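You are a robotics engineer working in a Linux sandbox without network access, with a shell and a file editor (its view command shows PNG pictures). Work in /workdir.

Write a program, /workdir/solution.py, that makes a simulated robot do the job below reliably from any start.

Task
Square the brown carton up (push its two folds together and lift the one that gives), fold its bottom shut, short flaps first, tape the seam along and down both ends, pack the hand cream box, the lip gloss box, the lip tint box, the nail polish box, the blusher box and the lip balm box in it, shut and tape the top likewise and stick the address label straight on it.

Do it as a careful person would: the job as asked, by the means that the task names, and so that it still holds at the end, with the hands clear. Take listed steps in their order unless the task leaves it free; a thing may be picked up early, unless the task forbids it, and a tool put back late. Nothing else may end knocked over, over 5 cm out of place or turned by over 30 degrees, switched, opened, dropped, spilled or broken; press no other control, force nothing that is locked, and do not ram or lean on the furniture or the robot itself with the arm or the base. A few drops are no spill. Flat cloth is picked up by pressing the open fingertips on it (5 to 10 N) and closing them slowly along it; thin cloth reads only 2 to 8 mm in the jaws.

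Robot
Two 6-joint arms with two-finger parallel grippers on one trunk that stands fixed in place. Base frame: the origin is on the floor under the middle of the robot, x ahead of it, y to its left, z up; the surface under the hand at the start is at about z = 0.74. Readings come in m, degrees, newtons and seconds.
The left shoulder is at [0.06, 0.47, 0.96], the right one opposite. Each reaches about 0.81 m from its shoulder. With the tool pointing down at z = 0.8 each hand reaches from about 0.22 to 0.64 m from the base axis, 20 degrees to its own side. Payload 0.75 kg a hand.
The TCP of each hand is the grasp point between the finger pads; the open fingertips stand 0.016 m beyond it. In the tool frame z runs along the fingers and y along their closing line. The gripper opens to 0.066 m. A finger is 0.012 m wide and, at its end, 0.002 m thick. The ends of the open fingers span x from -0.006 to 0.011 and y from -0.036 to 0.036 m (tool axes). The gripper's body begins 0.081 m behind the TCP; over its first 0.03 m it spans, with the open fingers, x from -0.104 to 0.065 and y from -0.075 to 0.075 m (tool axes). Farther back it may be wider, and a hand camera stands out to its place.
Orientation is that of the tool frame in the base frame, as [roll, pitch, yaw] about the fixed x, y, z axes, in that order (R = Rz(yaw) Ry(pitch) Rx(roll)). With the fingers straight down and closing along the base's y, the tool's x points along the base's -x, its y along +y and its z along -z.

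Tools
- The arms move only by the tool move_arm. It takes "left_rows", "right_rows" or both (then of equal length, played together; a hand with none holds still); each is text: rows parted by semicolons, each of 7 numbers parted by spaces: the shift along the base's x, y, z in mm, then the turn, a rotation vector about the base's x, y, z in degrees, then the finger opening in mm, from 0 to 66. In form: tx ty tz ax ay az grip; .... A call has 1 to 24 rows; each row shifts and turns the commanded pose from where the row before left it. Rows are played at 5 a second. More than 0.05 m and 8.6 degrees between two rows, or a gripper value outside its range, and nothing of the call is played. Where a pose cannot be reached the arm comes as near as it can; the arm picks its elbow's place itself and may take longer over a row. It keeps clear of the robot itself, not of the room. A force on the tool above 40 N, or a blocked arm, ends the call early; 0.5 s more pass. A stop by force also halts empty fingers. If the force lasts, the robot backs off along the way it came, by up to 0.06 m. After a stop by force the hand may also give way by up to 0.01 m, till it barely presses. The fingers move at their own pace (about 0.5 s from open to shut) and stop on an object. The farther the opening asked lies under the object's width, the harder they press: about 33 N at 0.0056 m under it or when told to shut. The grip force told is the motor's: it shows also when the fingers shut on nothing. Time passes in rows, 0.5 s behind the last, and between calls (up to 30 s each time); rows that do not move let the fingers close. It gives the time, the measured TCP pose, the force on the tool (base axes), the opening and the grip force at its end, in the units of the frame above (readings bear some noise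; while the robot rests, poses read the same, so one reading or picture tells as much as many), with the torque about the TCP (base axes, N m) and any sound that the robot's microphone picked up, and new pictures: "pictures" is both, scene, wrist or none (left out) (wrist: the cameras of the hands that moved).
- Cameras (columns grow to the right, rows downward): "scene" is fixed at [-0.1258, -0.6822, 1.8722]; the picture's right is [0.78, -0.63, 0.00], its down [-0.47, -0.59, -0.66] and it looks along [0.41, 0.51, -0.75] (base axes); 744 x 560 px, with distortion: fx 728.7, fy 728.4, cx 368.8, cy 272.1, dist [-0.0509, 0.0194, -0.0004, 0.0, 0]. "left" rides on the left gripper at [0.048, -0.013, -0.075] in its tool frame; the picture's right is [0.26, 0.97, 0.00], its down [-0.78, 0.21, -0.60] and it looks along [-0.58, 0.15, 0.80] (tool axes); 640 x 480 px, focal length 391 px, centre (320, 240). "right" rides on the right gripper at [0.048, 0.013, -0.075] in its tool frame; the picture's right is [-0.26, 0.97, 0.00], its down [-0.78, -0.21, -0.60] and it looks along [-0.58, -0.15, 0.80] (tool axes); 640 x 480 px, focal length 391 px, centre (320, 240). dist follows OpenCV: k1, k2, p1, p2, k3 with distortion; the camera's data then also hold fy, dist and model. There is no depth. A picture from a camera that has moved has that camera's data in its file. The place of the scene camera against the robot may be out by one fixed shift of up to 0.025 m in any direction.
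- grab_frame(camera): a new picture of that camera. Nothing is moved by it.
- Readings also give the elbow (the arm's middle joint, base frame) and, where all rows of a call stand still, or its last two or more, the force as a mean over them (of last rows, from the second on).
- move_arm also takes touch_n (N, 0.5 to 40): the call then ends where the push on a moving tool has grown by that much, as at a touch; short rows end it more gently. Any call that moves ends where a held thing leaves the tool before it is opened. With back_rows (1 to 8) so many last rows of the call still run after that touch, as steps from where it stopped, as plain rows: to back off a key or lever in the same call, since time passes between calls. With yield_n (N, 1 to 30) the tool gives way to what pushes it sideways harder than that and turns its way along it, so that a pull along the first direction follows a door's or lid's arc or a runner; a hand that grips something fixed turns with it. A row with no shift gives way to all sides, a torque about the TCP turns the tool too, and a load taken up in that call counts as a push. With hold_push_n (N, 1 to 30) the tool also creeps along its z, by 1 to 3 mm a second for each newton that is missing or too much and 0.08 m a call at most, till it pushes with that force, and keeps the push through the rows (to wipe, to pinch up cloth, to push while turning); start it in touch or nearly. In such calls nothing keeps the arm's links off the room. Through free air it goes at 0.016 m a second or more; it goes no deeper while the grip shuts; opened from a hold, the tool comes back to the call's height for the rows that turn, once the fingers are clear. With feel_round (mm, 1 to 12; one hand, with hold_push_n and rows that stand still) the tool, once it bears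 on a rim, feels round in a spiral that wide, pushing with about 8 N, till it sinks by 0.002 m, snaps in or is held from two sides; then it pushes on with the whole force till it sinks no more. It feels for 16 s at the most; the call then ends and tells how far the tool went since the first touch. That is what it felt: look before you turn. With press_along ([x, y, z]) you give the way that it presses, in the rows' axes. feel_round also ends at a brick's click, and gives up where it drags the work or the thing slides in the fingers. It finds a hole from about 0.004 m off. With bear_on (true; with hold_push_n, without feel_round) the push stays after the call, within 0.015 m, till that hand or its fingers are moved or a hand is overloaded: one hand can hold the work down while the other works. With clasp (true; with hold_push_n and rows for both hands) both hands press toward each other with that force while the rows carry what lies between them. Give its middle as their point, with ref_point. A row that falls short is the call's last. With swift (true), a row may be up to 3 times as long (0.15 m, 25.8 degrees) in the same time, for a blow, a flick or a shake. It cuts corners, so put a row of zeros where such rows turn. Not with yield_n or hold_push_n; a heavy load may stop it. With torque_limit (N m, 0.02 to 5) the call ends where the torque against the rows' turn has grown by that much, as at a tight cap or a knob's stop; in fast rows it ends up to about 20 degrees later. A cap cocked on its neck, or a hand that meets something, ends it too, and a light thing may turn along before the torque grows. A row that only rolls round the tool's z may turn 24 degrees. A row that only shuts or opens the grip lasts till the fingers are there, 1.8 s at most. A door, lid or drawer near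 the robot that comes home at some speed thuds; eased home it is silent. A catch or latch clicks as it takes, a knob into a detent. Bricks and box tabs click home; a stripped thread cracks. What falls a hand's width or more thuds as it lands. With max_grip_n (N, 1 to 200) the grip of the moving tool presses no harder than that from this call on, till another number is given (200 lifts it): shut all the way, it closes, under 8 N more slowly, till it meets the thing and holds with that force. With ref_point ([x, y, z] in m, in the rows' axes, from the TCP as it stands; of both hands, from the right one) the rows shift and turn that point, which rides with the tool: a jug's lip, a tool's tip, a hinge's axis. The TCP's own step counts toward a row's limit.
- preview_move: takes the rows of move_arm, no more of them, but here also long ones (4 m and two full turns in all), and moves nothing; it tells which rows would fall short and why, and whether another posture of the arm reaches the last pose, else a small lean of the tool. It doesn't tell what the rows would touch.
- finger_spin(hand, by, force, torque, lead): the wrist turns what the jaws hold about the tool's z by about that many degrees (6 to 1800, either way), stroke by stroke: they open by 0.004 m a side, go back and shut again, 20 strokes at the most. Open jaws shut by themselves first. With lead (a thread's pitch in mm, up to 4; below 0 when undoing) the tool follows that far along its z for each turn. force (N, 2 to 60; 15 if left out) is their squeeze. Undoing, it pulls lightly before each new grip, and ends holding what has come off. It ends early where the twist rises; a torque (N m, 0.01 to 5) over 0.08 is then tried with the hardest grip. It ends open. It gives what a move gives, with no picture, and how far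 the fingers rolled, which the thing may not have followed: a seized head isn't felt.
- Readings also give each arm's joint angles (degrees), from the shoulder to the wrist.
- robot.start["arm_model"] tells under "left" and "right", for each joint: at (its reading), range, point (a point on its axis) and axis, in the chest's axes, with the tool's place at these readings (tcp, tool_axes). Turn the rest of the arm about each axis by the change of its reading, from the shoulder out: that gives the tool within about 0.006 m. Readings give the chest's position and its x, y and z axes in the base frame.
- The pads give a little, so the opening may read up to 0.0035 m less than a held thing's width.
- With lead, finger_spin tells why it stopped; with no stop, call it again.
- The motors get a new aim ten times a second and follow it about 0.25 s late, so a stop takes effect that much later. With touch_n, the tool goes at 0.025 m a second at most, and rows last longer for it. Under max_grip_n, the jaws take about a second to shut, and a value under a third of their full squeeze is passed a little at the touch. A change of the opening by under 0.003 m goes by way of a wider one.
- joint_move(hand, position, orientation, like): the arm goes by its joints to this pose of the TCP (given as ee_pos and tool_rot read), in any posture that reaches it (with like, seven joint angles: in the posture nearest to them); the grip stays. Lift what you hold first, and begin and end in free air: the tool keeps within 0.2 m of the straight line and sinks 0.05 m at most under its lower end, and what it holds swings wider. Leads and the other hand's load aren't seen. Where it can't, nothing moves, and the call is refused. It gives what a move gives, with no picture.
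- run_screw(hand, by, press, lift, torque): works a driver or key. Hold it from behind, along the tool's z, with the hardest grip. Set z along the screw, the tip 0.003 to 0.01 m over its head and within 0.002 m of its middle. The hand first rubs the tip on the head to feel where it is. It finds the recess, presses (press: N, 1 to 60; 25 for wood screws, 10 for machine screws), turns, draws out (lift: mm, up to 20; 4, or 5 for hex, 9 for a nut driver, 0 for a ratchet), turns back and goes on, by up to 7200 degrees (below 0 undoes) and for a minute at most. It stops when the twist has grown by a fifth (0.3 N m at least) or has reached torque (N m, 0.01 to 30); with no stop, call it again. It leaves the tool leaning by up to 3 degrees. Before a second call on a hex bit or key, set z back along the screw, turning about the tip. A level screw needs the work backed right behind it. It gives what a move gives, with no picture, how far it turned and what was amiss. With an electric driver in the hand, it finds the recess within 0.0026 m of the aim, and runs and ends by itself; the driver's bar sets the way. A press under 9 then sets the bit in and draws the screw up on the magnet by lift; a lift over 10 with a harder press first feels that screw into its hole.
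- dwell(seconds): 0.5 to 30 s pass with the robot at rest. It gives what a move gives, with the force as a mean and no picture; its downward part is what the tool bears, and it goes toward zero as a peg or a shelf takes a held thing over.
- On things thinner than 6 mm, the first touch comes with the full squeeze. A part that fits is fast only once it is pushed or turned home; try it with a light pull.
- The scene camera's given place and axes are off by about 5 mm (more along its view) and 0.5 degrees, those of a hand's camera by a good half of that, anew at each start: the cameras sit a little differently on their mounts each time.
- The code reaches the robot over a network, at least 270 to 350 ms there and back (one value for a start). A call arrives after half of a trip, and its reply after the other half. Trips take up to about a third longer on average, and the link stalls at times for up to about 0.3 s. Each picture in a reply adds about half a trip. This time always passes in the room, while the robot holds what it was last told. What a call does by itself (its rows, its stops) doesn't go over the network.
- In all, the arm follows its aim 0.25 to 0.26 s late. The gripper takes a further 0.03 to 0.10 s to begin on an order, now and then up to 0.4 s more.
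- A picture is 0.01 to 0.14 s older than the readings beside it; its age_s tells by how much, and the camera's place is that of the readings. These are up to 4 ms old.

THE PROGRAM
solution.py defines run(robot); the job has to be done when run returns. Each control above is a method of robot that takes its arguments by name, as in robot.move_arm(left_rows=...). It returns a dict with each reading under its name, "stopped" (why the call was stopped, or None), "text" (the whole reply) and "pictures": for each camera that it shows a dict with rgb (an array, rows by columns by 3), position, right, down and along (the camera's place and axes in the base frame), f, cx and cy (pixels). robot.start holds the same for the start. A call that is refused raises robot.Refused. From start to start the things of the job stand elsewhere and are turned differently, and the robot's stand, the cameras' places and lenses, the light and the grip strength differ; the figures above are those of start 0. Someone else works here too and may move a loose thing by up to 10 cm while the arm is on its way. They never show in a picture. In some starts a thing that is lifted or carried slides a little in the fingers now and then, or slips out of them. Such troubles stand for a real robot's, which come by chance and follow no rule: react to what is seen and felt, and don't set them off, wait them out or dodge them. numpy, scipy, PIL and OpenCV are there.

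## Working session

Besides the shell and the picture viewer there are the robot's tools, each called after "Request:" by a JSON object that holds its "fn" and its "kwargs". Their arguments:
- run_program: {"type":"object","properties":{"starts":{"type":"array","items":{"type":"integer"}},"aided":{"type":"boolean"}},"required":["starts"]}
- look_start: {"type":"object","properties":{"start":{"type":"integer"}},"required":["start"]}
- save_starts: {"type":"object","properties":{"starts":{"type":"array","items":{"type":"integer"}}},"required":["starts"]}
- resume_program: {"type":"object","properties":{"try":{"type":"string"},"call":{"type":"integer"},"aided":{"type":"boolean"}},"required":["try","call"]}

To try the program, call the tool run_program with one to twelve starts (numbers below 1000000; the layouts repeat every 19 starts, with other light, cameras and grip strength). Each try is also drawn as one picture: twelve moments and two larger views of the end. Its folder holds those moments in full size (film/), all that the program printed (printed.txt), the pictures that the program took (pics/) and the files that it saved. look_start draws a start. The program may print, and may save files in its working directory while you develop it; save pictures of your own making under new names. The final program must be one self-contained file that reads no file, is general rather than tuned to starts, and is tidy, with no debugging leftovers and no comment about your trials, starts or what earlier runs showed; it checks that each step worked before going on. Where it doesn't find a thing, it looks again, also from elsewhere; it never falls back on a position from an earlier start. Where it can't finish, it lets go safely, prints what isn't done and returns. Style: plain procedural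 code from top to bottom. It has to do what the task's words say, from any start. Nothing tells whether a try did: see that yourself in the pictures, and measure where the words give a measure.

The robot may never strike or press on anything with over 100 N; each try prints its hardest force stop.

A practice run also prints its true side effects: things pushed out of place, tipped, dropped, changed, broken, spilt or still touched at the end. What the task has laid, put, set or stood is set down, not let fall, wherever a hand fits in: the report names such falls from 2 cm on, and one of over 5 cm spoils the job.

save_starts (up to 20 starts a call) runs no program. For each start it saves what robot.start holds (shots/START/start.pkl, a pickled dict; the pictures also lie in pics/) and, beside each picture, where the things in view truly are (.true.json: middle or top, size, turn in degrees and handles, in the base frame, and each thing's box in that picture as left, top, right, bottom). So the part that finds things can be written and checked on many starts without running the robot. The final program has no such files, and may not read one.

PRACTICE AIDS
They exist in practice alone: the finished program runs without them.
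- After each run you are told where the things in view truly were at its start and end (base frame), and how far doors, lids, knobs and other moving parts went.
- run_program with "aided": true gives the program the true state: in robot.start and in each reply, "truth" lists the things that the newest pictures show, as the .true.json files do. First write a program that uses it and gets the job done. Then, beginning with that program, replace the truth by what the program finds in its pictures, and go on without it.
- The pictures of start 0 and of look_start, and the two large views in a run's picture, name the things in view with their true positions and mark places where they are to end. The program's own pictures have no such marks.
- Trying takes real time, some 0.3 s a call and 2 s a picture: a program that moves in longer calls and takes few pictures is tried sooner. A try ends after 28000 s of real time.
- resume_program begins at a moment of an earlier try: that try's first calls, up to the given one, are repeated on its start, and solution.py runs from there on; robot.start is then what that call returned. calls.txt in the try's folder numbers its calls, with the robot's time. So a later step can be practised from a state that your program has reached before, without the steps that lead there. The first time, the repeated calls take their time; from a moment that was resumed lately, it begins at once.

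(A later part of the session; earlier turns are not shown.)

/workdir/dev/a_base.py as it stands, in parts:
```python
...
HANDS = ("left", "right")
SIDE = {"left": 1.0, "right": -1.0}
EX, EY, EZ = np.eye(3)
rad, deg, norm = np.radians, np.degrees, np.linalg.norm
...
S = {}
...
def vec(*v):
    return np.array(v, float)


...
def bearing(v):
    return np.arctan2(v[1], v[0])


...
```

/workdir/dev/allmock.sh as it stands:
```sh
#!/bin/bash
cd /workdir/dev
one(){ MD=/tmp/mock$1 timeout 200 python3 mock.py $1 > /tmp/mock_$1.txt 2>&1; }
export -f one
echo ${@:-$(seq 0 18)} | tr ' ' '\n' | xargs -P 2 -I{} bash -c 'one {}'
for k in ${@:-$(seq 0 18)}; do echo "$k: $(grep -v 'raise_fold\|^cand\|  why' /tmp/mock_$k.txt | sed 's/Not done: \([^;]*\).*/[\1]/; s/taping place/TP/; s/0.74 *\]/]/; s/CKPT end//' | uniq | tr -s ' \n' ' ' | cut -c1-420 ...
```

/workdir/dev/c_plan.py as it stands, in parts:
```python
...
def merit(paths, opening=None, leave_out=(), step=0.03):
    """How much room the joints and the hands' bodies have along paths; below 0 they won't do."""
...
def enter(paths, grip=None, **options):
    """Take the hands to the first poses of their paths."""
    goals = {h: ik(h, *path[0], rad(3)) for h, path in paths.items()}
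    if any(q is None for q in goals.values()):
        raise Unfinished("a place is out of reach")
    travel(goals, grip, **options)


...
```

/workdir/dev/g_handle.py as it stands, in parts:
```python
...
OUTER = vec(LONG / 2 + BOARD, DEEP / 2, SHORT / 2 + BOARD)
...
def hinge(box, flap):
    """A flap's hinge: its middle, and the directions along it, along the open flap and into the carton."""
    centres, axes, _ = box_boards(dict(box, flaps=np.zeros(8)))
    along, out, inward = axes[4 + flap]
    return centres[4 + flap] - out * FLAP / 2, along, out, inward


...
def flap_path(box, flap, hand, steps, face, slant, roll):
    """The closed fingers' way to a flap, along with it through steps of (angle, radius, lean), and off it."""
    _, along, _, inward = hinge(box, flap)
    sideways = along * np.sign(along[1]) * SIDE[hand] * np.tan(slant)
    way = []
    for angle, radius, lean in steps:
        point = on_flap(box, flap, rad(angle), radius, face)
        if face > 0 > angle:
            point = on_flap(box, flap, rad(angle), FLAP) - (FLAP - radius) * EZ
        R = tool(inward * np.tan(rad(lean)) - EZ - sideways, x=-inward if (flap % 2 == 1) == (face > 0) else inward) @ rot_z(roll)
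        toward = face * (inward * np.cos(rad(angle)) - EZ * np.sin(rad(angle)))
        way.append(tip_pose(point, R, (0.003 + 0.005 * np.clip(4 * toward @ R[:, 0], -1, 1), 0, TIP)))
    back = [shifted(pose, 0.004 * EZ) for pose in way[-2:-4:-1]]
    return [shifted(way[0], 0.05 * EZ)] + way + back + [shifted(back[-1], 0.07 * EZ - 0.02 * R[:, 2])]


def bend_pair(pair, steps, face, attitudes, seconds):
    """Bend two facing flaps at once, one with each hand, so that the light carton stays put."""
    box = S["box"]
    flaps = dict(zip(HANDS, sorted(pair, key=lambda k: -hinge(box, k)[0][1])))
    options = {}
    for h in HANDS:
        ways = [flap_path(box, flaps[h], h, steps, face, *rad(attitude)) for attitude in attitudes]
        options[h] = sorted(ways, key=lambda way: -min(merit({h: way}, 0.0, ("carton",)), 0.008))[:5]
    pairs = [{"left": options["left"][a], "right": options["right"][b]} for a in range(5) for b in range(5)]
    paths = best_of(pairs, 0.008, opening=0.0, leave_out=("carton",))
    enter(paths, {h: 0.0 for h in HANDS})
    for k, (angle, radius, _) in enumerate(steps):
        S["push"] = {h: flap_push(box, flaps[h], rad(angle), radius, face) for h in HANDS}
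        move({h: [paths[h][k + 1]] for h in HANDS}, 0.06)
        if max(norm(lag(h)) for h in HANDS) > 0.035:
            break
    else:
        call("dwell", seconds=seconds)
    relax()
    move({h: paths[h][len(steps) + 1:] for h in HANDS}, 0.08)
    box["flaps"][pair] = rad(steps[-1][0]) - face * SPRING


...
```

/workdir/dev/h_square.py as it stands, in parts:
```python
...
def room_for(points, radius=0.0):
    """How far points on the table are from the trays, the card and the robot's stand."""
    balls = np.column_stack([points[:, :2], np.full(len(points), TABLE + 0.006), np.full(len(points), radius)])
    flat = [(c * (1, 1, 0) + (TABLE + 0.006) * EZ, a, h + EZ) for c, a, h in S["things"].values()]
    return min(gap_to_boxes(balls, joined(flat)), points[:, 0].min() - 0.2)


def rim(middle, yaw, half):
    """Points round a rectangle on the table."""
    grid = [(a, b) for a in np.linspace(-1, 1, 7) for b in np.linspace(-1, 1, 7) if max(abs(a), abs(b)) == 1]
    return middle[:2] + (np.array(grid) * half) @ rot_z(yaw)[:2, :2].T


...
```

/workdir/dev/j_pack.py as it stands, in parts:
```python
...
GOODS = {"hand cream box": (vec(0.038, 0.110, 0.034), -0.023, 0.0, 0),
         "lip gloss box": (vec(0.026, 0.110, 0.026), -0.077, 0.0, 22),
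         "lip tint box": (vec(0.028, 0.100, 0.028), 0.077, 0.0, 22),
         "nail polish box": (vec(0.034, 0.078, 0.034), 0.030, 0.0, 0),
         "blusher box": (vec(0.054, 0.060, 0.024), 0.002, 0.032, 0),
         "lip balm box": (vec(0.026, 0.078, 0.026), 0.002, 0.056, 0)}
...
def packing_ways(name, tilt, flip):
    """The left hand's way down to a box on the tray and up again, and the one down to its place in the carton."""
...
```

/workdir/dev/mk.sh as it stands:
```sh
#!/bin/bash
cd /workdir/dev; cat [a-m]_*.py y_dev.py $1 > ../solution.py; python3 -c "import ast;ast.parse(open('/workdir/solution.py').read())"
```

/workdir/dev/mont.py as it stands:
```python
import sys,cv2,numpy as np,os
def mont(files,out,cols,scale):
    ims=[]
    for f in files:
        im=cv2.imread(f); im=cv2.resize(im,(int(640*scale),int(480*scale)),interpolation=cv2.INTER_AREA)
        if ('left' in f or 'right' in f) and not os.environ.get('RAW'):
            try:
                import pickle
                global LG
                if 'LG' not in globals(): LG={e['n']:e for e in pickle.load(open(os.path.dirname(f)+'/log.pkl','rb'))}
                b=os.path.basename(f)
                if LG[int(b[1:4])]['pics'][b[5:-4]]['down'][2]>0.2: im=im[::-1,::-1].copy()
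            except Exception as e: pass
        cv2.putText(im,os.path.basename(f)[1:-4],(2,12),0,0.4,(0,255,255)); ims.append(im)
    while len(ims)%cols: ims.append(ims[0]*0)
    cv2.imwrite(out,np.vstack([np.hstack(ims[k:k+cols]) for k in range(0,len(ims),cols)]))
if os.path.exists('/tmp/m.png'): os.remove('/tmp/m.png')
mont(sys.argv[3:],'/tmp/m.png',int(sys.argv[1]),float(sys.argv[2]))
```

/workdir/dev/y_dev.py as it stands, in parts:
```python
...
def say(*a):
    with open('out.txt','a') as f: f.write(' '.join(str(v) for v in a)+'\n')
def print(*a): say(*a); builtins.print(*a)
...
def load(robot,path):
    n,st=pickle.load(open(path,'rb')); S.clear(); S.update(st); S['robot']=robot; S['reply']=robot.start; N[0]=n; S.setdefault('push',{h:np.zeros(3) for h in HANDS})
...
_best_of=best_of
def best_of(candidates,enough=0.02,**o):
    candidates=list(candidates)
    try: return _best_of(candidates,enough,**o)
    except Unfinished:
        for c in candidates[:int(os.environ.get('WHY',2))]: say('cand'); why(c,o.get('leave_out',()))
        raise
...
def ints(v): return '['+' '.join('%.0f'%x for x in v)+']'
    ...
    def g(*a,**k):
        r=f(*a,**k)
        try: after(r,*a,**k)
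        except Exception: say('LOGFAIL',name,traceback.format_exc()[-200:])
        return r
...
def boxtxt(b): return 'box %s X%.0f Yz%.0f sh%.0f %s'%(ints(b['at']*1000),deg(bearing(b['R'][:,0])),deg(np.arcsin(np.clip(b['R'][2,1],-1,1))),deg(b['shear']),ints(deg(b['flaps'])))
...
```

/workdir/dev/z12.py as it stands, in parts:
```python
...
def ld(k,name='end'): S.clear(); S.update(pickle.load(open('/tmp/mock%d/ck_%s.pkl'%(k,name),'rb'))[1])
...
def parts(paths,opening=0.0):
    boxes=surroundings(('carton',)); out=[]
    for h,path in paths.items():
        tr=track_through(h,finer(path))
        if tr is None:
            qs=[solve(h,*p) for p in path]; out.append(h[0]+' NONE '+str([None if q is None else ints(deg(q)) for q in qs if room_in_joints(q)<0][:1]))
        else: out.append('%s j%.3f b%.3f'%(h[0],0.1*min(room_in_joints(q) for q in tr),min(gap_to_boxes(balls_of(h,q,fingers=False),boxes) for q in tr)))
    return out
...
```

```bash
cd /workdir/dev; python3 - <<'EOF'
s=open('g_handle.py').read()
a=s.index('    flaps = dict(zip(HANDS, sorted(pair'); b=s.index('    enter(paths, {h: 0.0 for h in HANDS})\n    for k, (angle')
s=s[:a]+'''
    def best_ways(hand, flap):
        ways = [flap_path(box, flap, hand, steps, face, *rad(attitude)) for attitude in attitudes]
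        return sorted(ways, key=lambda way: -min(merit({hand: way}, 0.0, ("carton",)), 0.008))[:5]

    candidates = []
    for left, right in (pair, pair[::-1]):
        if hinge(box, left)[0][1] > hinge(box, right)[0][1] - 0.1:
            ways = best_ways("left", left), best_ways("right", right)
            candidates += [(a + b, {"left": ways[0][a], "right": ways[1][b]}) for a in range(5) for b in range(5)]
    paths = best_of((paths for _, paths in sorted(candidates, key=lambda item: item[0])), 0.008, opening=0.0, leave_out=("carton",))
    flaps = {h: min(pair, key=lambda k: norm(hinge(box, k)[0] - paths[h][1][0])) for h in HANDS}
'''+s[b:]
s=s.replace('sideways = along * np.sign(along[1]) * SIDE[hand]','sideways = along * np.copysign(1, along[1]) * SIDE[hand]')
open('g_handle.py','w').write(s)
s=open('y_dev.py').read()
s=s.replace("    try: return _best_of(candidates,enough,**o)\n","""    try:
        r=_best_of(candidates,enough,**o); m=merit(r,**o)
        if m<0.006 or 'MOCK' not in globals(): say('   best',sys._getframe(1).f_code.co_name,[c is r for c in candidates].index(True),'%.3f'%m)
        return r
""")
open('y_dev.py','w').write(s)
EOF
./mk.sh x40.py; sed -i 's/s\/taping place\/TP\/;/s\/taping place\/TP\/; s\/now -1.000\/\/; s\/drag to.*\/\/;/' allmock.sh; time GAMMA=33 ./allmock.sh
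```

```text
0:  TP [ 0.385 -0.006 ] 150 room 0.019 TP [ 0.385 -0.006 ] 150 room 0.026 call 397 t 1028.1 
1:  TP [ 0.385 -0.006 ] 150 room 0.019 TP [ 0.385 -0.006 ] 150 room 0.026 call 395 t 1017.3 
2: TP [ 0.385 -0.006 ] 150 room 0.019 TP [ 0.385 -0.006 ] 150 room 0.026 call 384 t 981.6 
3:  TP [ 0.385 -0.006 ] 150 room 0.019 TP [ 0.385 -0.006 ] 150 room 0.026 call 390 t 999.8 
4: Stopped: the hands have no room for their next move. [fold the bottom] TP [ 0.385 -0.006 ] 150 room 0.019 Stopped: the hands have no room for their next move. [fold the bottom] call 99 t 236.2 
5:  TP [ 0.385 -0.006 ] 150 room 0.019 TP [ 0.385 -0.006 ] 150 room 0.026 call 392 t 1004.0 
6:  TP [0.37 0.006 ] 150 room 0.005 TP [0.385 0.018 ] 150 room 0.017 call 389 t 1005.9 
7:  TP [ 0.385 -0.006 ] 150 room 0.019 TP [ 0.385 -0.006 ] 150 room 0.026 call 393 t 1005.5 
8: Stopped: the hands have no room for their next move. [fold the bottom] TP [ 0.385 -0.018 ] 150 room 0.018 Stopped: the hands have no room for their next move. [fold the bottom] call 114 t 275.3 
9: Stopped: the hands have no room for their next move. [fold the bottom] TP [ 0.385 -0.006 ] 150 room 0.019 Stopped: the hands have no room for their next move. [fold the bottom] call 108 t 258.5 
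10: Stopped: a place is out of reach. [pack the goods] TP [ 0.385 -0.018 ] 150 room 0.018 Stopped: a place is out of reach. [pack the goods] call 237 t 593.5 
11: Stopped: the hands have no room for their next move. [fold the bottom] TP [ 0.385 -0.006 ] 150 room 0.019 Stopped: the hands have no room for their next move. [fold the bottom] call 99 t 234.0 
12: Stopped: the hands have no room for their next move. [fold the bottom] TP [ 0.385 -0.006 ] 150 room 0.019 Stopped: the hands have no room for their next move. [fold the bottom] call 99 t 234.4 
13:  TP [0.37 0.006 ] 150 room 0.005 TP [0.385 0.018 ] 150 room 0.017 call 397 t 1021.9 
14:  TP [ 0.385 -0.006 ] 150 room 0.019 TP [ 0.385 -0.006 ] 150 room 0.026 call 392 t 1003.6 
15: Stopped: the hands have no room for their next move. [fold the bottom] TP [ 0.385 -0.006 ] 150 room 0.019 Stopped: the hands have no room for their next move. [fold the bottom] call 99 t 233.8 
16:  TP [0.37 0.006 ] 150 room 0.005 TP [0.385 0.018 ] 150 room 0.017 call 389 t 1000.1 
17:  TP [ 0.385 -0.006 ] 150 room 0.019 TP [ 0.385 -0.006 ] 150 room 0.026 call 392 t 1003.8 
18: Stopped: the hands have no room for their next move. [fold the bottom] TP [ 0.385 -0.006 ] 150 room 0.019 Stopped: the hands have no room for their next move. [fold the bottom] call 99 t 233.8 
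real	2m42.221s
user	4m45.488s
sys	0m15.254s
```

```bash
cd /workdir/dev; grep -B2 -A12 "^cand" /tmp/mock4/out.txt | head -18 | cut -c1-140; cat > z14.py <<'EOF'
from z12 import *
ld(10); print(boxtxt(S['box']))
for name in GOODS:
    if name in S['things']:
        print(name,S['goods'][name])
        for a in [(rad(t),f) for t in (0,7,14,21) for f in (1,-1)]:
            print(' ',ints([deg(a[0]),a[1]]),[parts({'left':w}) for w in packing_ways(name,*a)])
        break
EOF
python3 z14.py | cut -c1-200
```

```text
taping place [ 0.385 -0.006  0.74 ] 150 room 0.019 now -1.000
SEEN #94 place_for_taping box [385 -6 860] X-24 Yz-90 sh92 [0 101 0 101 0 0 0 0]
cand
  why right [ 0.512 -0.062  0.914] z [-0.51  0.26 -0.82] None
  why right [ 0.489 -0.052  0.894] z [-0.51  0.26 -0.82] None
  why right [ 0.483 -0.063  0.898] z [-0.51  0.26 -0.82] None
  why right [ 0.483 -0.063  0.894] z [-0.51  0.26 -0.82] None
  why right [ 0.501 -0.073  0.914] z [-0.51  0.26 -0.82] None
cand
  why right [ 0.511 -0.062  0.915] z [-0.42  0.21 -0.88] None
  why right [ 0.488 -0.052  0.895] z [-0.42  0.21 -0.88] None
  why right [ 0.482 -0.063  0.899] z [-0.42  0.21 -0.88] None
  why right [ 0.482 -0.063  0.895] z [-0.42  0.21 -0.88] None
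  why right [ 0.499 -0.073  0.915] z [-0.42  0.21 -0.88] None
Stopped: the hands have no room for their next move. Not done: fold the bottom; tape the bottom; turn the carton over; pack the goods; fold 
CKPT end call 99 t 236.2
box [385 -40 790] X-85 Yz90 sh92 [90 90 90 90 -68 -68 -68 -68]
lip gloss box (array([0.508, 0.305, 0.758]), np.float64(0.0))
  [0 1] [['l j0.042 b0.044'], ["l NONE ['[-56 57 20 -11 83 -61]']"]]
  [0 -1] [['l j0.011 b0.075'], ["l NONE ['[-56 55 26 -11 80 119]']"]]
  [7 1] [['l j0.048 b0.063'], ['l j0.001 b0.086']]
  [7 -1] [['l j0.016 b0.074'], ['l j0.002 b0.057']]
  [14 1] [['l j0.041 b0.062'], ['l j0.006 b0.084']]
  [14 -1] [['l j0.025 b0.060'], ['l j0.006 b0.039']]
  [21 1] [['l j0.024 b0.054'], ['l j0.008 b0.081']]
  [21 -1] [['l j0.023 b0.043'], ['l j0.008 b0.022']]
```

```bash
cd /workdir/dev; cat > z14.py <<'EOF'
from z12 import *
for k in (8,10,9):
  ld(k,'s1'); g=dict(S['goods']); th=dict(S['things'])
  print(k,[ints(a*1000) for a,_ in g.values()],ints(th['goods tray'][0][0]*1000),deg(bearing(th['goods tray'][1][0,0])))
  for x,y in ((0.385,-0.04),(0.385,-0.02),(0.385,0),(0.365,-0.04),(0.365,-0.02)):
    S['things']=dict(th); S['box']=dict(at=vec(x,y,0.79),R=np.column_stack([-EY,EZ,np.cross(-EY,EZ)]),shear=np.pi/2,flaps=rad([90]*4+[-70]*4)); o=[]
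    for name in GOODS:
        best=max(((min(merit({'left':w}) for w in packing_ways(name,rad(t),f)),t,f) for t in (0,7,14,21,28) for f in (1,-1)))
        o.append('%.3f/%d'%best[:2]); del S['things'][name]
    S['things']=dict(th); print('  ',x,y,'room %.3f'%room_for(rim(S['box']['at'],np.pi/2,OUTER[[0,2]])),o)
EOF
python3 z14.py | cut -c1-200
```

```text
8 ['[508 230 762]', '[508 305 758]', '[368 155 759]', '[508 155 762]', '[368 230 757]', '[368 305 758]'] [438 230 746] -90.0
   0.385 -0.04 room 0.052 ['-1.000/28', '0.002/7', '-0.020/28', '0.005/14', '0.008/21', '0.012/28']
   0.385 -0.02 room 0.032 ['-0.007/21', '0.006/7', '-0.017/28', '0.005/0', '0.001/14', '0.017/14']
   0.385 0 room 0.012 ['0.005/14', '0.008/0', '-0.014/14', '-0.003/7', '-0.016/7', '0.020/7']
   0.365 -0.04 room 0.052 ['-0.018/28', '0.006/7', '-0.021/28', '0.013/7', '0.013/21', '0.012/28']
   0.365 -0.02 room 0.032 ['-0.007/21', '0.008/0', '-0.015/21', '0.002/0', '0.002/7', '0.018/14']
10 ['[508 230 762]', '[508 305 758]', '[368 155 759]', '[508 155 762]', '[368 230 757]', '[368 305 758]'] [438 230 746] -90.0
   0.385 -0.04 room 0.052 ['-1.000/28', '0.002/7', '-0.020/28', '0.005/14', '0.008/21', '0.012/28']
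   0.385 -0.02 room 0.032 ['-0.007/21', '0.006/7', '-0.017/28', '0.005/0', '0.001/14', '0.017/14']
   0.385 0 room 0.012 ['0.005/14', '0.008/0', '-0.014/14', '-0.003/7', '-0.016/7', '0.020/7']
   0.365 -0.04 room 0.052 ['-0.018/28', '0.006/7', '-0.021/28', '0.013/7', '0.013/21', '0.012/28']
   0.365 -0.02 room 0.032 ['-0.007/21', '0.008/0', '-0.015/21', '0.002/0', '0.002/7', '0.018/14']
9 ['[385 383 762]', '[310 382 758]', '[462 244 759]', '[460 384 762]', '[387 243 757]', '[312 242 758]'] [386 313 746] 1.0
   0.385 -0.04 room 0.099 ['-1.000/28', '0.002/7', '-0.020/28', '0.005/14', '0.008/21', '0.023/28']
   0.385 -0.02 room 0.079 ['-0.007/21', '0.006/7', '-0.012/28', '0.017/7', '0.013/14', '0.025/28']
   0.385 0 room 0.059 ['0.005/14', '0.008/0', '-0.003/14', '0.020/0', '0.020/7', '0.026/14']
   0.365 -0.04 room 0.092 ['-0.018/28', '0.006/7', '-0.012/28', '0.017/7', '0.013/21', '0.025/28']
   0.365 -0.02 room 0.078 ['-0.007/21', '0.008/0', '-0.012/28', '0.020/0', '0.024/14', '0.026/14']
```

```bash
cd /workdir/dev; python3 mont.py 3 0.8 ../shots/8/pics/000_scene.png ../shots/10/pics/000_scene.png ../shots/9/pics/000_scene.png ../runs/046_start8/p015_left.png ../runs/046_start10/p015_left.png ../runs/045_start9/p016_left.png; python3 - <<'EOF'
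import json,numpy as np
A=json.load(open('all_things.json'))
for k in range(19):
    a=A[str(k)]; G=[n for n in a if n.endswith(' box')]; c=np.mean([a[n]['centre'] for n in G],0)
    m=min(G,key=lambda n:a[n]['centre'][1]+0.3*abs(a[n]['centre'][0]-0.385))
    print(k,c[:2].round(3),a[m]['yaw'],m,a[m]['centre'][:2])
EOF
```

```text
0 [0.536 0.332] -92.0 lip tint box [0.464, 0.259]
1 [0.566 0.33 ] -95.0 lip tint box [0.49, 0.261]
2 [0.448 0.298] -88.0 lip tint box [0.38, 0.221]
3 [0.438 0.378] -88.0 lip tint box [0.371, 0.3]
4 [0.543 0.35 ] 89.0 lip gloss box [0.471, 0.277]
5 [0.469 0.326] 89.0 lip gloss box [0.398, 0.253]
6 [0.463 0.428] -89.0 lip tint box [0.394, 0.352]
7 [0.442 0.328] -91.0 lip tint box [0.371, 0.253]
8 [0.438 0.23 ] -90.0 lip tint box [0.368, 0.155]
9 [0.386 0.313] 1.0 blusher box [0.387, 0.243]
10 [0.438 0.23 ] -90.0 lip tint box [0.368, 0.155]
11 [0.517 0.386] -92.0 lip tint box [0.445, 0.313]
12 [0.511 0.424] 79.0 lip gloss box [0.428, 0.364]
13 [0.399 0.392] -76.0 lip tint box [0.349, 0.303]
14 [0.462 0.34 ] -93.0 lip tint box [0.388, 0.269]
15 [0.492 0.339] -88.0 lip tint box [0.424, 0.261]
16 [0.447 0.443] -92.0 lip tint box [0.375, 0.37]
17 [0.478 0.344] -89.0 lip tint box [0.41, 0.268]
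18 [0.478 0.372] 79.0 lip gloss box [0.395, 0.312]
```

View /tmp/m.png

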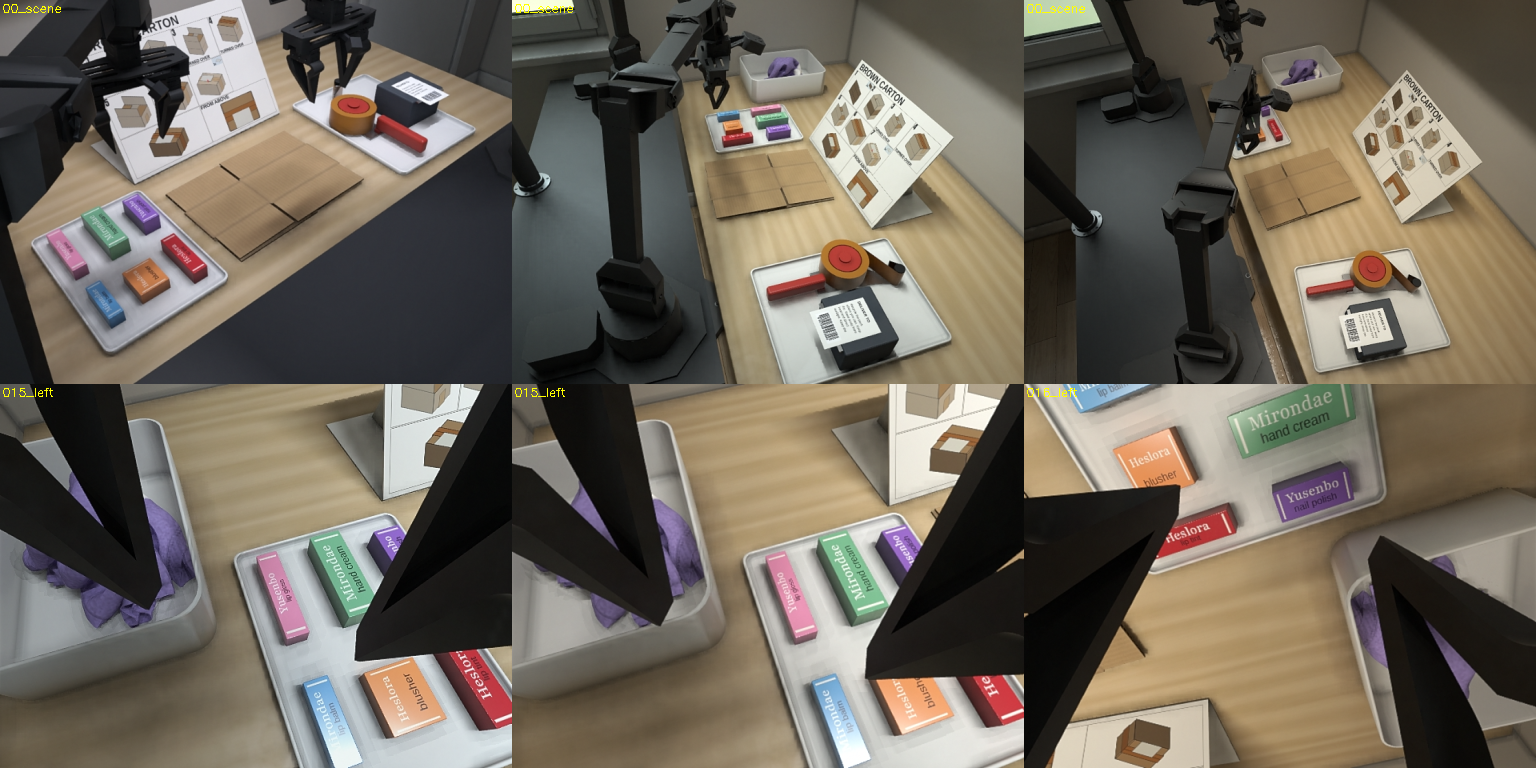

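```bash
cd /workdir/dev; wc -l [a-m]_*.py y_dev.py mock.py; cat g_handle.py
```

```text
   343 a_base.py
   327 b_vision.py
   240 c_plan.py
    85 d_edges.py
    75 e_survey.py
    66 f_see.py
   227 g_handle.py
   240 h_square.py
   319 i_tape.py
   101 j_pack.py
    95 k_label.py
   246 l_things.py
    41 m_job.py
   221 y_dev.py
    59 mock.py
  2685 total


# ---------------------------------------------------------------- moving the carton with both hands

SPRING, CREASE = rad(50), (0.32, 0.16)
OUTER = vec(LONG / 2 + BOARD, DEEP / 2, SHORT / 2 + BOARD)


def box_boards(box):
    """The twelve boards of a carton given by its middle, axes, shear and flap angles."""
    up = vec(np.cos(box["shear"]), 0, np.sin(box["shear"]))
    return boards(box["at"] - box["R"] @ up * SHORT / 2, box["R"], box["shear"], box["flaps"])


def box_corners(box):
    centres, axes, halves = box_boards(box)
    signs = np.array([[a, b, c] for a in (-1, 1) for b in (-1, 1) for c in (-1, 1)])
    return (centres[:, None] + np.einsum("si,bi,bij->bsj", signs, halves, axes)).reshape(-1, 3)


def carried(pose, before, after):
    """A pose that moves along with the carton."""
    R = after["R"] @ before["R"].T
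    return after["at"] + R @ (pose[0] - before["at"]), R @ pose[1]


def long_axis(box):
    """The direction of the seam, pointing to the left."""
    return box["R"][:, 0] * np.sign(box["R"][1, 0])


def upside_down(box):
    return box["R"][2, 1] < -0.7


def standing(box):
    return abs(box["R"][2, 1]) > 0.7


def clasp_path(stations, hand, offset, lean, angle, flip, swivel, share):
    """A hand's way to an end wall of the carton, along with it through the stations, and off it again.

    The hand is swivelled off the wall's normal and follows a share of the carton's turn."""
    box = stations[0]
    normal = long_axis(box) * SIDE[hand]
    point, across = box["at"] + normal * OUTER[0] + offset, np.cross(EZ, long_axis(box))
    lean = across * np.cos(lean) + EZ * np.sin(lean)
    R = tool(-rot_z(swivel) @ normal * np.cos(angle) - lean * np.sin(angle), x=-flip * lean)
    way = [tip_pose(carried((point, R), box, s)[0], turn(share * turn_of(s["R"] @ box["R"].T)) @ R, (0.003 - 0.005 * flip, 0, TIP))
           for s in stations]
    last = stations[-1]["R"] @ box["R"].T @ normal
    return [shifted(way[0], 0.025 * normal + 0.02 * EZ)] + way + [shifted(way[-1], 0.02 * last + 0.02 * EZ)]


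def clasp(stations, offset, attitudes, opening, force):
    """Clasp the carton's end walls between the fingertips of both hands and take it through some poses."""
    stations, paths = [S["box"]] + stations, {}
    for h in HANDS:
        paths.update(best_of(({h: clasp_path(stations, h, offset, *a)} for a in attitudes), leave_out=("carton",)))
    enter(paths, {h: opening for h in HANDS})
    move({h: paths[h][1:2] for h in HANDS}, 0.05)
    for k, station in enumerate(stations):
        axis = station["R"] @ stations[0]["R"].T @ long_axis(stations[0])
        S["push"] = {h: -force * SIDE[h] * axis for h in HANDS}
        move({h: [paths[h][k + 1]] for h in HANDS}, 0.1, rest=0 if k else 2)
    relax()
    move({h: paths[h][-1:] for h in HANDS}, 0.05)
    S["box"] = resting(stations[-1])


def shove(place, seam):
    """Bring the standing carton to a place, with its seam along a heading. Open flaps are kept off the table."""
    box = S["box"]
    angle, lift = 1.08 * wrap(seam - bearing(long_axis(box))), 0.004 * upside_down(box)
    count = 1 + int(abs(angle) / rad(22))
    stations = [dict(box, R=rot_z(angle * k / count) @ box["R"],
                     at=box["at"] + (place - box["at"]) * (1, 1, 0) * k / count + lift * EZ) for k in range(1, count + 1)]
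    attitudes = [(np.pi / 2, rad(a), 1, angle / 2 + rad(off), 0) for off in (0, -10, -20, -30, 10) for a in (55, 62)]
    clasp(stations + [resting(stations[-1])], 0.022 * EZ, attitudes, 0.0, 4.0)


def tumble(place):
    """Turn the carton over by a quarter, its upper side away from the robot.

    Its own weight swings it round between the fingertips, so the hands turn less than it does."""
    box = S["box"]
    axis = long_axis(box)
    stations = []
    for share, gap in ((0, 0.008), (0.33, 0.012), (0.67, 0.012), (1, 0.012), (1, -0.002)):
        R = rot_z(share * wrap(np.pi / 2 - bearing(axis))) @ turn(axis * share * np.pi / 2) @ box["R"]
        stations.append(resting(dict(box, R=R, at=box["at"] + share * (place - box["at"])), gap))
    attitudes = [(rad(lean), rad(a), flip, 0, 0.88) for flip in (1, -1) for a in (45, 35, 55) for lean in (90, 75, 60, 45)]
    clasp(stations, 0.038 * np.cross(EZ, axis), attitudes, 0.04, 5.0)


def hinge(box, flap):
    """A flap's hinge: its middle, and the directions along it, along the open flap and into the carton."""
    centres, axes, _ = box_boards(dict(box, flaps=np.zeros(8)))
    along, out, inward = axes[4 + flap]
    return centres[4 + flap] - out * FLAP / 2, along, out, inward


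def resting(box, gap=0.0):
    """The carton raised or lowered until its lowest corner is a gap above the table."""
    return dict(box, at=box["at"] + EZ * (TABLE + gap - box_corners(box)[:, 2].min()))


def stand_up(place, yaw):
    """Pinch the uppermost flap that faces the robot and stand the lying carton on its other end."""
    box = S["box"]
    flap = max(range(8), key=lambda k: hinge(box, k)[0][2] - hinge(box, k)[2][0])
    middle, along, out, inward = hinge(box, flap)
    axis = unit(np.cross(out, EZ))
    stations = []
    for share, gap in ((0.4, 0.004), (0.7, 0.01), (1, 0.015), (1, -0.003)):
        R = rot_z(share * wrap(yaw - bearing(axis))) @ turn(axis * share * np.pi / 2) @ box["R"]
        stations.append(resting(dict(box, R=R, at=box["at"] + share * (place - box["at"])), gap))
    candidates = []
    for pitch in rad([24, 32, 40]):
        for skew in rad([20, -20, 27, -27, 35, -35, 5, -5, 48, -48]):
            for h in sorted(HANDS, key=lambda h: -SIDE[h] * (middle[1] - 0.02)):
                for flip in (1, -1):
                    R = tool(along * np.sin(skew) - out * np.cos(skew), y=flip * inward)
                    grasp, first = (tip_pose(middle + out * (FLAP - 0.024), turn(axis * a) @ R) for a in (0, pitch))
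                    way = [shifted(first, -0.04 * first[1][:, 2]), first] + [carried(grasp, box, s) for s in stations]
                    candidates.append({h: way + [shifted(way[-1], -0.045 * way[-1][1][:, 2])]})
    paths = best_of(candidates, 0.012, leave_out=("carton",))
    (h, path), = paths.items()
    travel({h: ik(h, *path[0]), other_hand(h): parked(other_hand(h))}, {h: 0.05})
    move({h: path[1:2]}, 0.06)
    set_grip(h, 0)
    for pose in path[2:-1]:
        move({h: [pose]}, 0.1)
    set_grip(h, 0.05)
    move({h: path[-1:]}, 0.06)
    S["box"] = resting(stations[-1])


def upper_flaps(box):
    """The short and the long flaps at the end of the carton that is up."""
    first = 0 if upside_down(box) else 4
    return [first + 1, first + 3], [first, first + 2]


def on_flap(box, flap, angle, radius, face=1):
    """A point on the outer (1) or inner (-1) face of a flap that is folded in by an angle."""
    middle, _, out, inward = hinge(box, flap)
    c, s = np.cos(angle), np.sin(angle)
    return middle + radius * (out * c + inward * s) + face * BOARD / 2 * (out * s - inward * c)


def flap_push(box, flap, angle, radius, face):
    """The force that it takes to hold a flap at an angle."""
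    _, _, out, inward = hinge(box, flap)
    moment = CREASE[flap % 2] * face * np.clip(2 * face * (angle - box["flaps"][flap]) / SPRING, 0, 1)
    return (inward * np.cos(angle) - out * np.sin(angle)) * moment / radius


def flap_path(box, flap, hand, steps, face, slant, roll):
    """The closed fingers' way to a flap, along with it through steps of (angle, radius, lean), and off it."""
    _, along, _, inward = hinge(box, flap)
    sideways = along * np.copysign(1, along[1]) * SIDE[hand] * np.tan(slant)
    way = []
    for angle, radius, lean in steps:
        point = on_flap(box, flap, rad(angle), radius, face)
        if face > 0 > angle:
            point = on_flap(box, flap, rad(angle), FLAP) - (FLAP - radius) * EZ
        R = tool(inward * np.tan(rad(lean)) - EZ - sideways, x=-inward if (flap % 2 == 1) == (face > 0) else inward) @ rot_z(roll)
        toward = face * (inward * np.cos(rad(angle)) - EZ * np.sin(rad(angle)))
        way.append(tip_pose(point, R, (0.003 + 0.005 * np.clip(4 * toward @ R[:, 0], -1, 1), 0, TIP)))
    back = [shifted(pose, 0.004 * EZ) for pose in way[-2:-4:-1]]
    return [shifted(way[0], 0.05 * EZ)] + way + back + [shifted(back[-1], 0.07 * EZ - 0.02 * R[:, 2])]


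def bend_pair(pair, steps, face, attitudes, seconds):
    """Bend two facing flaps at once, one with each hand, so that the light carton stays put."""
    box = S["box"]

    def best_ways(hand, flap):
        ways = [flap_path(box, flap, hand, steps, face, *rad(attitude)) for attitude in attitudes]
        return sorted(ways, key=lambda way: -min(merit({hand: way}, 0.0, ("carton",)), 0.008))[:5]

    candidates = []
    for left, right in (pair, pair[::-1]):
        if hinge(box, left)[0][1] > hinge(box, right)[0][1] - 0.1:
            ways = best_ways("left", left), best_ways("right", right)
            candidates += [(a + b, {"left": ways[0][a], "right": ways[1][b]}) for a in range(5) for b in range(5)]
    paths = best_of((paths for _, paths in sorted(candidates, key=lambda item: item[0])), 0.008, opening=0.0, leave_out=("carton",))
    flaps = {h: min(pair, key=lambda k: norm(hinge(box, k)[0] - paths[h][1][0])) for h in HANDS}
    enter(paths, {h: 0.0 for h in HANDS})
    for k, (angle, radius, _) in enumerate(steps):
        S["push"] = {h: flap_push(box, flaps[h], rad(angle), radius, face) for h in HANDS}
        move({h: [paths[h][k + 1]] for h in HANDS}, 0.06)
        if max(norm(lag(h)) for h in HANDS) > 0.035:
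            break
    else:
        call("dwell", seconds=seconds)
    relax()
    move({h: paths[h][len(steps) + 1:] for h in HANDS}, 0.08)
    box["flaps"][pair] = rad(steps[-1][0]) - face * SPRING


def lead_in(pair, lean):
    """Steps that gather two flaps from wherever they stand until they are upright."""
    first = deg(S["box"]["flaps"][pair].min()) - 24
    return [(angle, 0.056, lean) for angle in np.linspace(min(first, -15), 0, 2 + int(abs(first) / 35))]


def fold_short_flaps():
    """Push both short flaps in, and on past their place, so that they stay shut."""
    pair = upper_flaps(S["box"])[0]
    steps = [(20, 0.055, 35), (45, 0.052, 35), (70, 0.047, 35), (95, 0.04, 35), (130, 0.025, 30), (151, 0.021, 24)]
    bend_pair(pair, lead_in(pair, 35) + steps, 1, [(slant, 0) for slant in (0, 6, -6, 12, -12)], 12)


def fold_long_flaps():
    """Press both long flaps shut once; they spring half open again."""
    pair = upper_flaps(S["box"])[1]
    steps = [(20, 0.056, 30), (45, 0.052, 30), (70, 0.048, 30), (92, 0.044, 30)]
    bend_pair(pair, lead_in(pair, 30) + steps, 1, [(slant, roll) for roll in (0, -20, 20, -40, 40) for slant in (0, 15, 30)], 12)


def spread_pair(pair):
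    """Bend two facing flaps outward, to make room for the hand."""
    steps = [(angle, 0.058, 0) for angle in (20, 0, -30, -60, -90, -118)]
    slants = (0, 10, -10, 20, -20) if pair[0] % 2 else (16, 20, 24, 28, 35)
    bend_pair(pair, steps, -1, [(slant, 0) for slant in slants], 8)
```

```bash
cd /workdir/dev; cat j_pack.py; cat m_job.py; cat allmock.sh mk.sh
```

```text
# ---------------------------------------------------------------- packing

# Size (width, length, height), place along the carton, height of what it lies on, lean of the hand there.
# The tall boxes lie near the middle, where the short flaps can be pushed down past them.
GOODS = {"hand cream box": (vec(0.038, 0.110, 0.034), -0.023, 0.0, 0),
         "lip gloss box": (vec(0.026, 0.110, 0.026), -0.077, 0.0, 22),
         "lip tint box": (vec(0.028, 0.100, 0.028), 0.077, 0.0, 22),
         "nail polish box": (vec(0.034, 0.078, 0.034), 0.030, 0.0, 0),
         "blusher box": (vec(0.054, 0.060, 0.024), 0.002, 0.032, 0),
         "lip balm box": (vec(0.026, 0.078, 0.026), 0.002, 0.056, 0)}
FLOOR = TABLE + 0.0065


def packing_ways(name, tilt, flip):
    """The left hand's way down to a box on the tray and up again, and the one down to its place in the carton."""
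    size, along, under, lean = GOODS[name]
    (at, yaw), box = S["goods"][name], S["box"]
    seam, side = long_axis(box), np.sign(along)
    down = -EZ * np.cos(tilt) + heading(yaw) * np.sin(tilt)
    grasp = tip_pose(at + EZ * (size[2] / 2 - 0.013), tool(down, x=-flip * heading(yaw)))
    edge = box["at"] * (1, 1, 0) + seam * (along - side * size[0] / 2) + EZ * (FLOOR + under + 0.005)
    slant = turn(np.cross(seam, EZ) * side * rad(lean))
    middle = edge + slant @ (seam * side * size[0] / 2 + EZ * size[2] / 2)
    R = slant @ rot_z(bearing(seam) - np.pi / 2 - yaw)
    put = middle + R @ (grasp[0] - at), R @ grasp[1]
    over = shifted(put, 0.06 * slant[:, 2])
    return ([shifted(grasp, -0.07 * down), grasp, shifted(grasp, 0.07 * EZ)],
            [shifted(over, (0.95 - over[0][2]) * EZ), over, put])


def pick_up(name):
    """Lift a box off the tray. Returns the way to its place, or None if the box was not where it had been."""
    size = GOODS[name][0]
    attitudes = [(rad(tilt), flip) for tilt in (0, 7, 14, 21) for flip in (1, -1)]
    attitude = max(attitudes, key=lambda a: min(0.006, *(merit({"left": way}) for way in packing_ways(name, *a))))
    enter({"left": packing_ways(name, *attitude)[0]}, {"left": 0.066}, pictures="wrist")
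    if not check_good(snap("left"), name):
        return None
    pick, put = packing_ways(name, *attitude)
    move({"left": [shifted(pick[1], 0.03 * EZ), pick[1]]}, 0.06, {"left": min(0.066, size[0] + 0.022)}, rest=1)
    set_grip("left", 0)
    if not holds("left", size[0]):
        let_go("left", min(0.066, size[0] + 0.022))
        return None
    del S["things"][name]
    S["source"]["left"] = pick
    move({"left": pick[2:]}, 0.08)
    S["held"]["left"] = np.array([[x, 0, 0.018, 0.024] for x in (-0.035, 0, 0.035)])
    return put


def put_in(name, put):
    """Take the held box down to its place; where it comes down on a neighbour, try beside it. False if it was lost."""
    size, along = GOODS[name][:2]
    if holds("left", size[0]):
        enter({"left": put})
    if not holds("left", size[0]):
        let_go("left")
        return False
    move({"left": put[1:2]}, 0.08)
    for shift in (0, 0.007, -0.007):
        pose = shifted(put[2], shift * np.sign(along) * long_axis(S["box"]))
        move({"left": [shifted(pose, 0.04 * EZ)] * (shift != 0) + [pose]}, 0.04, rest=1)
        if lag("left")[2] < 0.011:
            break
    else:
        move({"left": [shifted(put[2], lag("left")[2] * EZ)]}, 0.04, rest=1)
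    set_grip("left", min(0.066, size[0] + 0.008))
    S["held"]["left"] = np.zeros((0, 4))
    del S["source"]["left"]
    move({"left": put[1::-1]}, 0.08)
    return True


def pack(name):
    for _ in range(5):
        put = pick_up(name)
        if put is not None and (put_in(name, put) or lies_in_carton(name)):
            return
        see_goods([name])
    raise Unfinished("the %s cannot be picked up" % name)


def pack_all():
    """Spread the top flaps, and put the six boxes in."""
    for attempt in range(2):
        if abs(long_axis(S["box"])[0]) > 0.2 or norm((S["box"]["at"] - bench())[:2]) > 0.025:
            shove(bench(), rad(90))
            see_box(range(4, 8))
    for attempt in range(3):
        pairs = [pair for pair in upper_flaps(S["box"]) if S["box"]["flaps"][pair].max() > rad(-45)]
        for pair in pairs:
            spread_pair(pair)
        if pairs:
            see_box(range(4, 8))
    park("right")
    for name in GOODS:
        pack(name)
    see_box(range(4, 8))


# ---------------------------------------------------------------- the job

def put_down_what_is_held():
    """Take the gun, or a box that is on its way, back to where it came from."""
    S["push"]["left"] = np.zeros(3)
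    if "left" in S["source"]:
        way = S["source"]["left"]
        enter({"left": way[2:]})
        move({"left": way[1:2]}, 0.05, rest=1)
    let_go("left")
    if "right" in S["source"]:
        park("left")
        rise("right", 0.12)
        put_gun_back()
    let_go("right")


STEPS = (("find the carton", survey), ("find the goods, the gun and the label", see_things),
         ("square the carton", square_carton), ("fold the bottom", shut_upper_end), ("tape the bottom", tape_seam),
         ("turn the carton over", turn_over), ("pack the goods", pack_all), ("fold the top", shut_upper_end),
         ("tape the top", tape_seam), ("stick the label on", stick_label))


def run(robot):
    begin(robot)
    for k, (_, step) in enumerate(STEPS):
        try:
            step()
        except (Unfinished, robot.Refused) as trouble:
            print("Stopped: %s. Not done: %s." % (trouble, "; ".join(words for words, _ in STEPS[k:])))
            try:
                put_down_what_is_held()
            except (Unfinished, robot.Refused) as trouble:
                print("The hands could not be emptied: %s." % trouble)
            break
    try:
        park(*HANDS)
    except (Unfinished, robot.Refused) as trouble:
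        print("The hands are not parked: %s." % trouble)
#!/bin/bash
cd /workdir/dev
one(){ MD=/tmp/mock$1 timeout 200 python3 mock.py $1 > /tmp/mock_$1.txt 2>&1; }
export -f one
echo ${@:-$(seq 0 18)} | tr ' ' '\n' | xargs -P 2 -I{} bash -c 'one {}'
for k in ${@:-$(seq 0 18)}; do echo "$k: $(grep -v 'raise_fold\|^cand\|  why' /tmp/mock_$k.txt | sed 's/Not done: \([^;]*\).*/[\1]/; s/taping place/TP/; s/now -1.000//; s/drag to.*//; s/0.74 *\]/]/; s/CKPT end//' | uniq | tr -s ' \n' ' ' | cut -c1-420)"; done
#!/bin/bash
cd /workdir/dev; cat [a-m]_*.py y_dev.py $1 > ../solution.py; python3 -c "import ast;ast.parse(open('/workdir/solution.py').read())"
```

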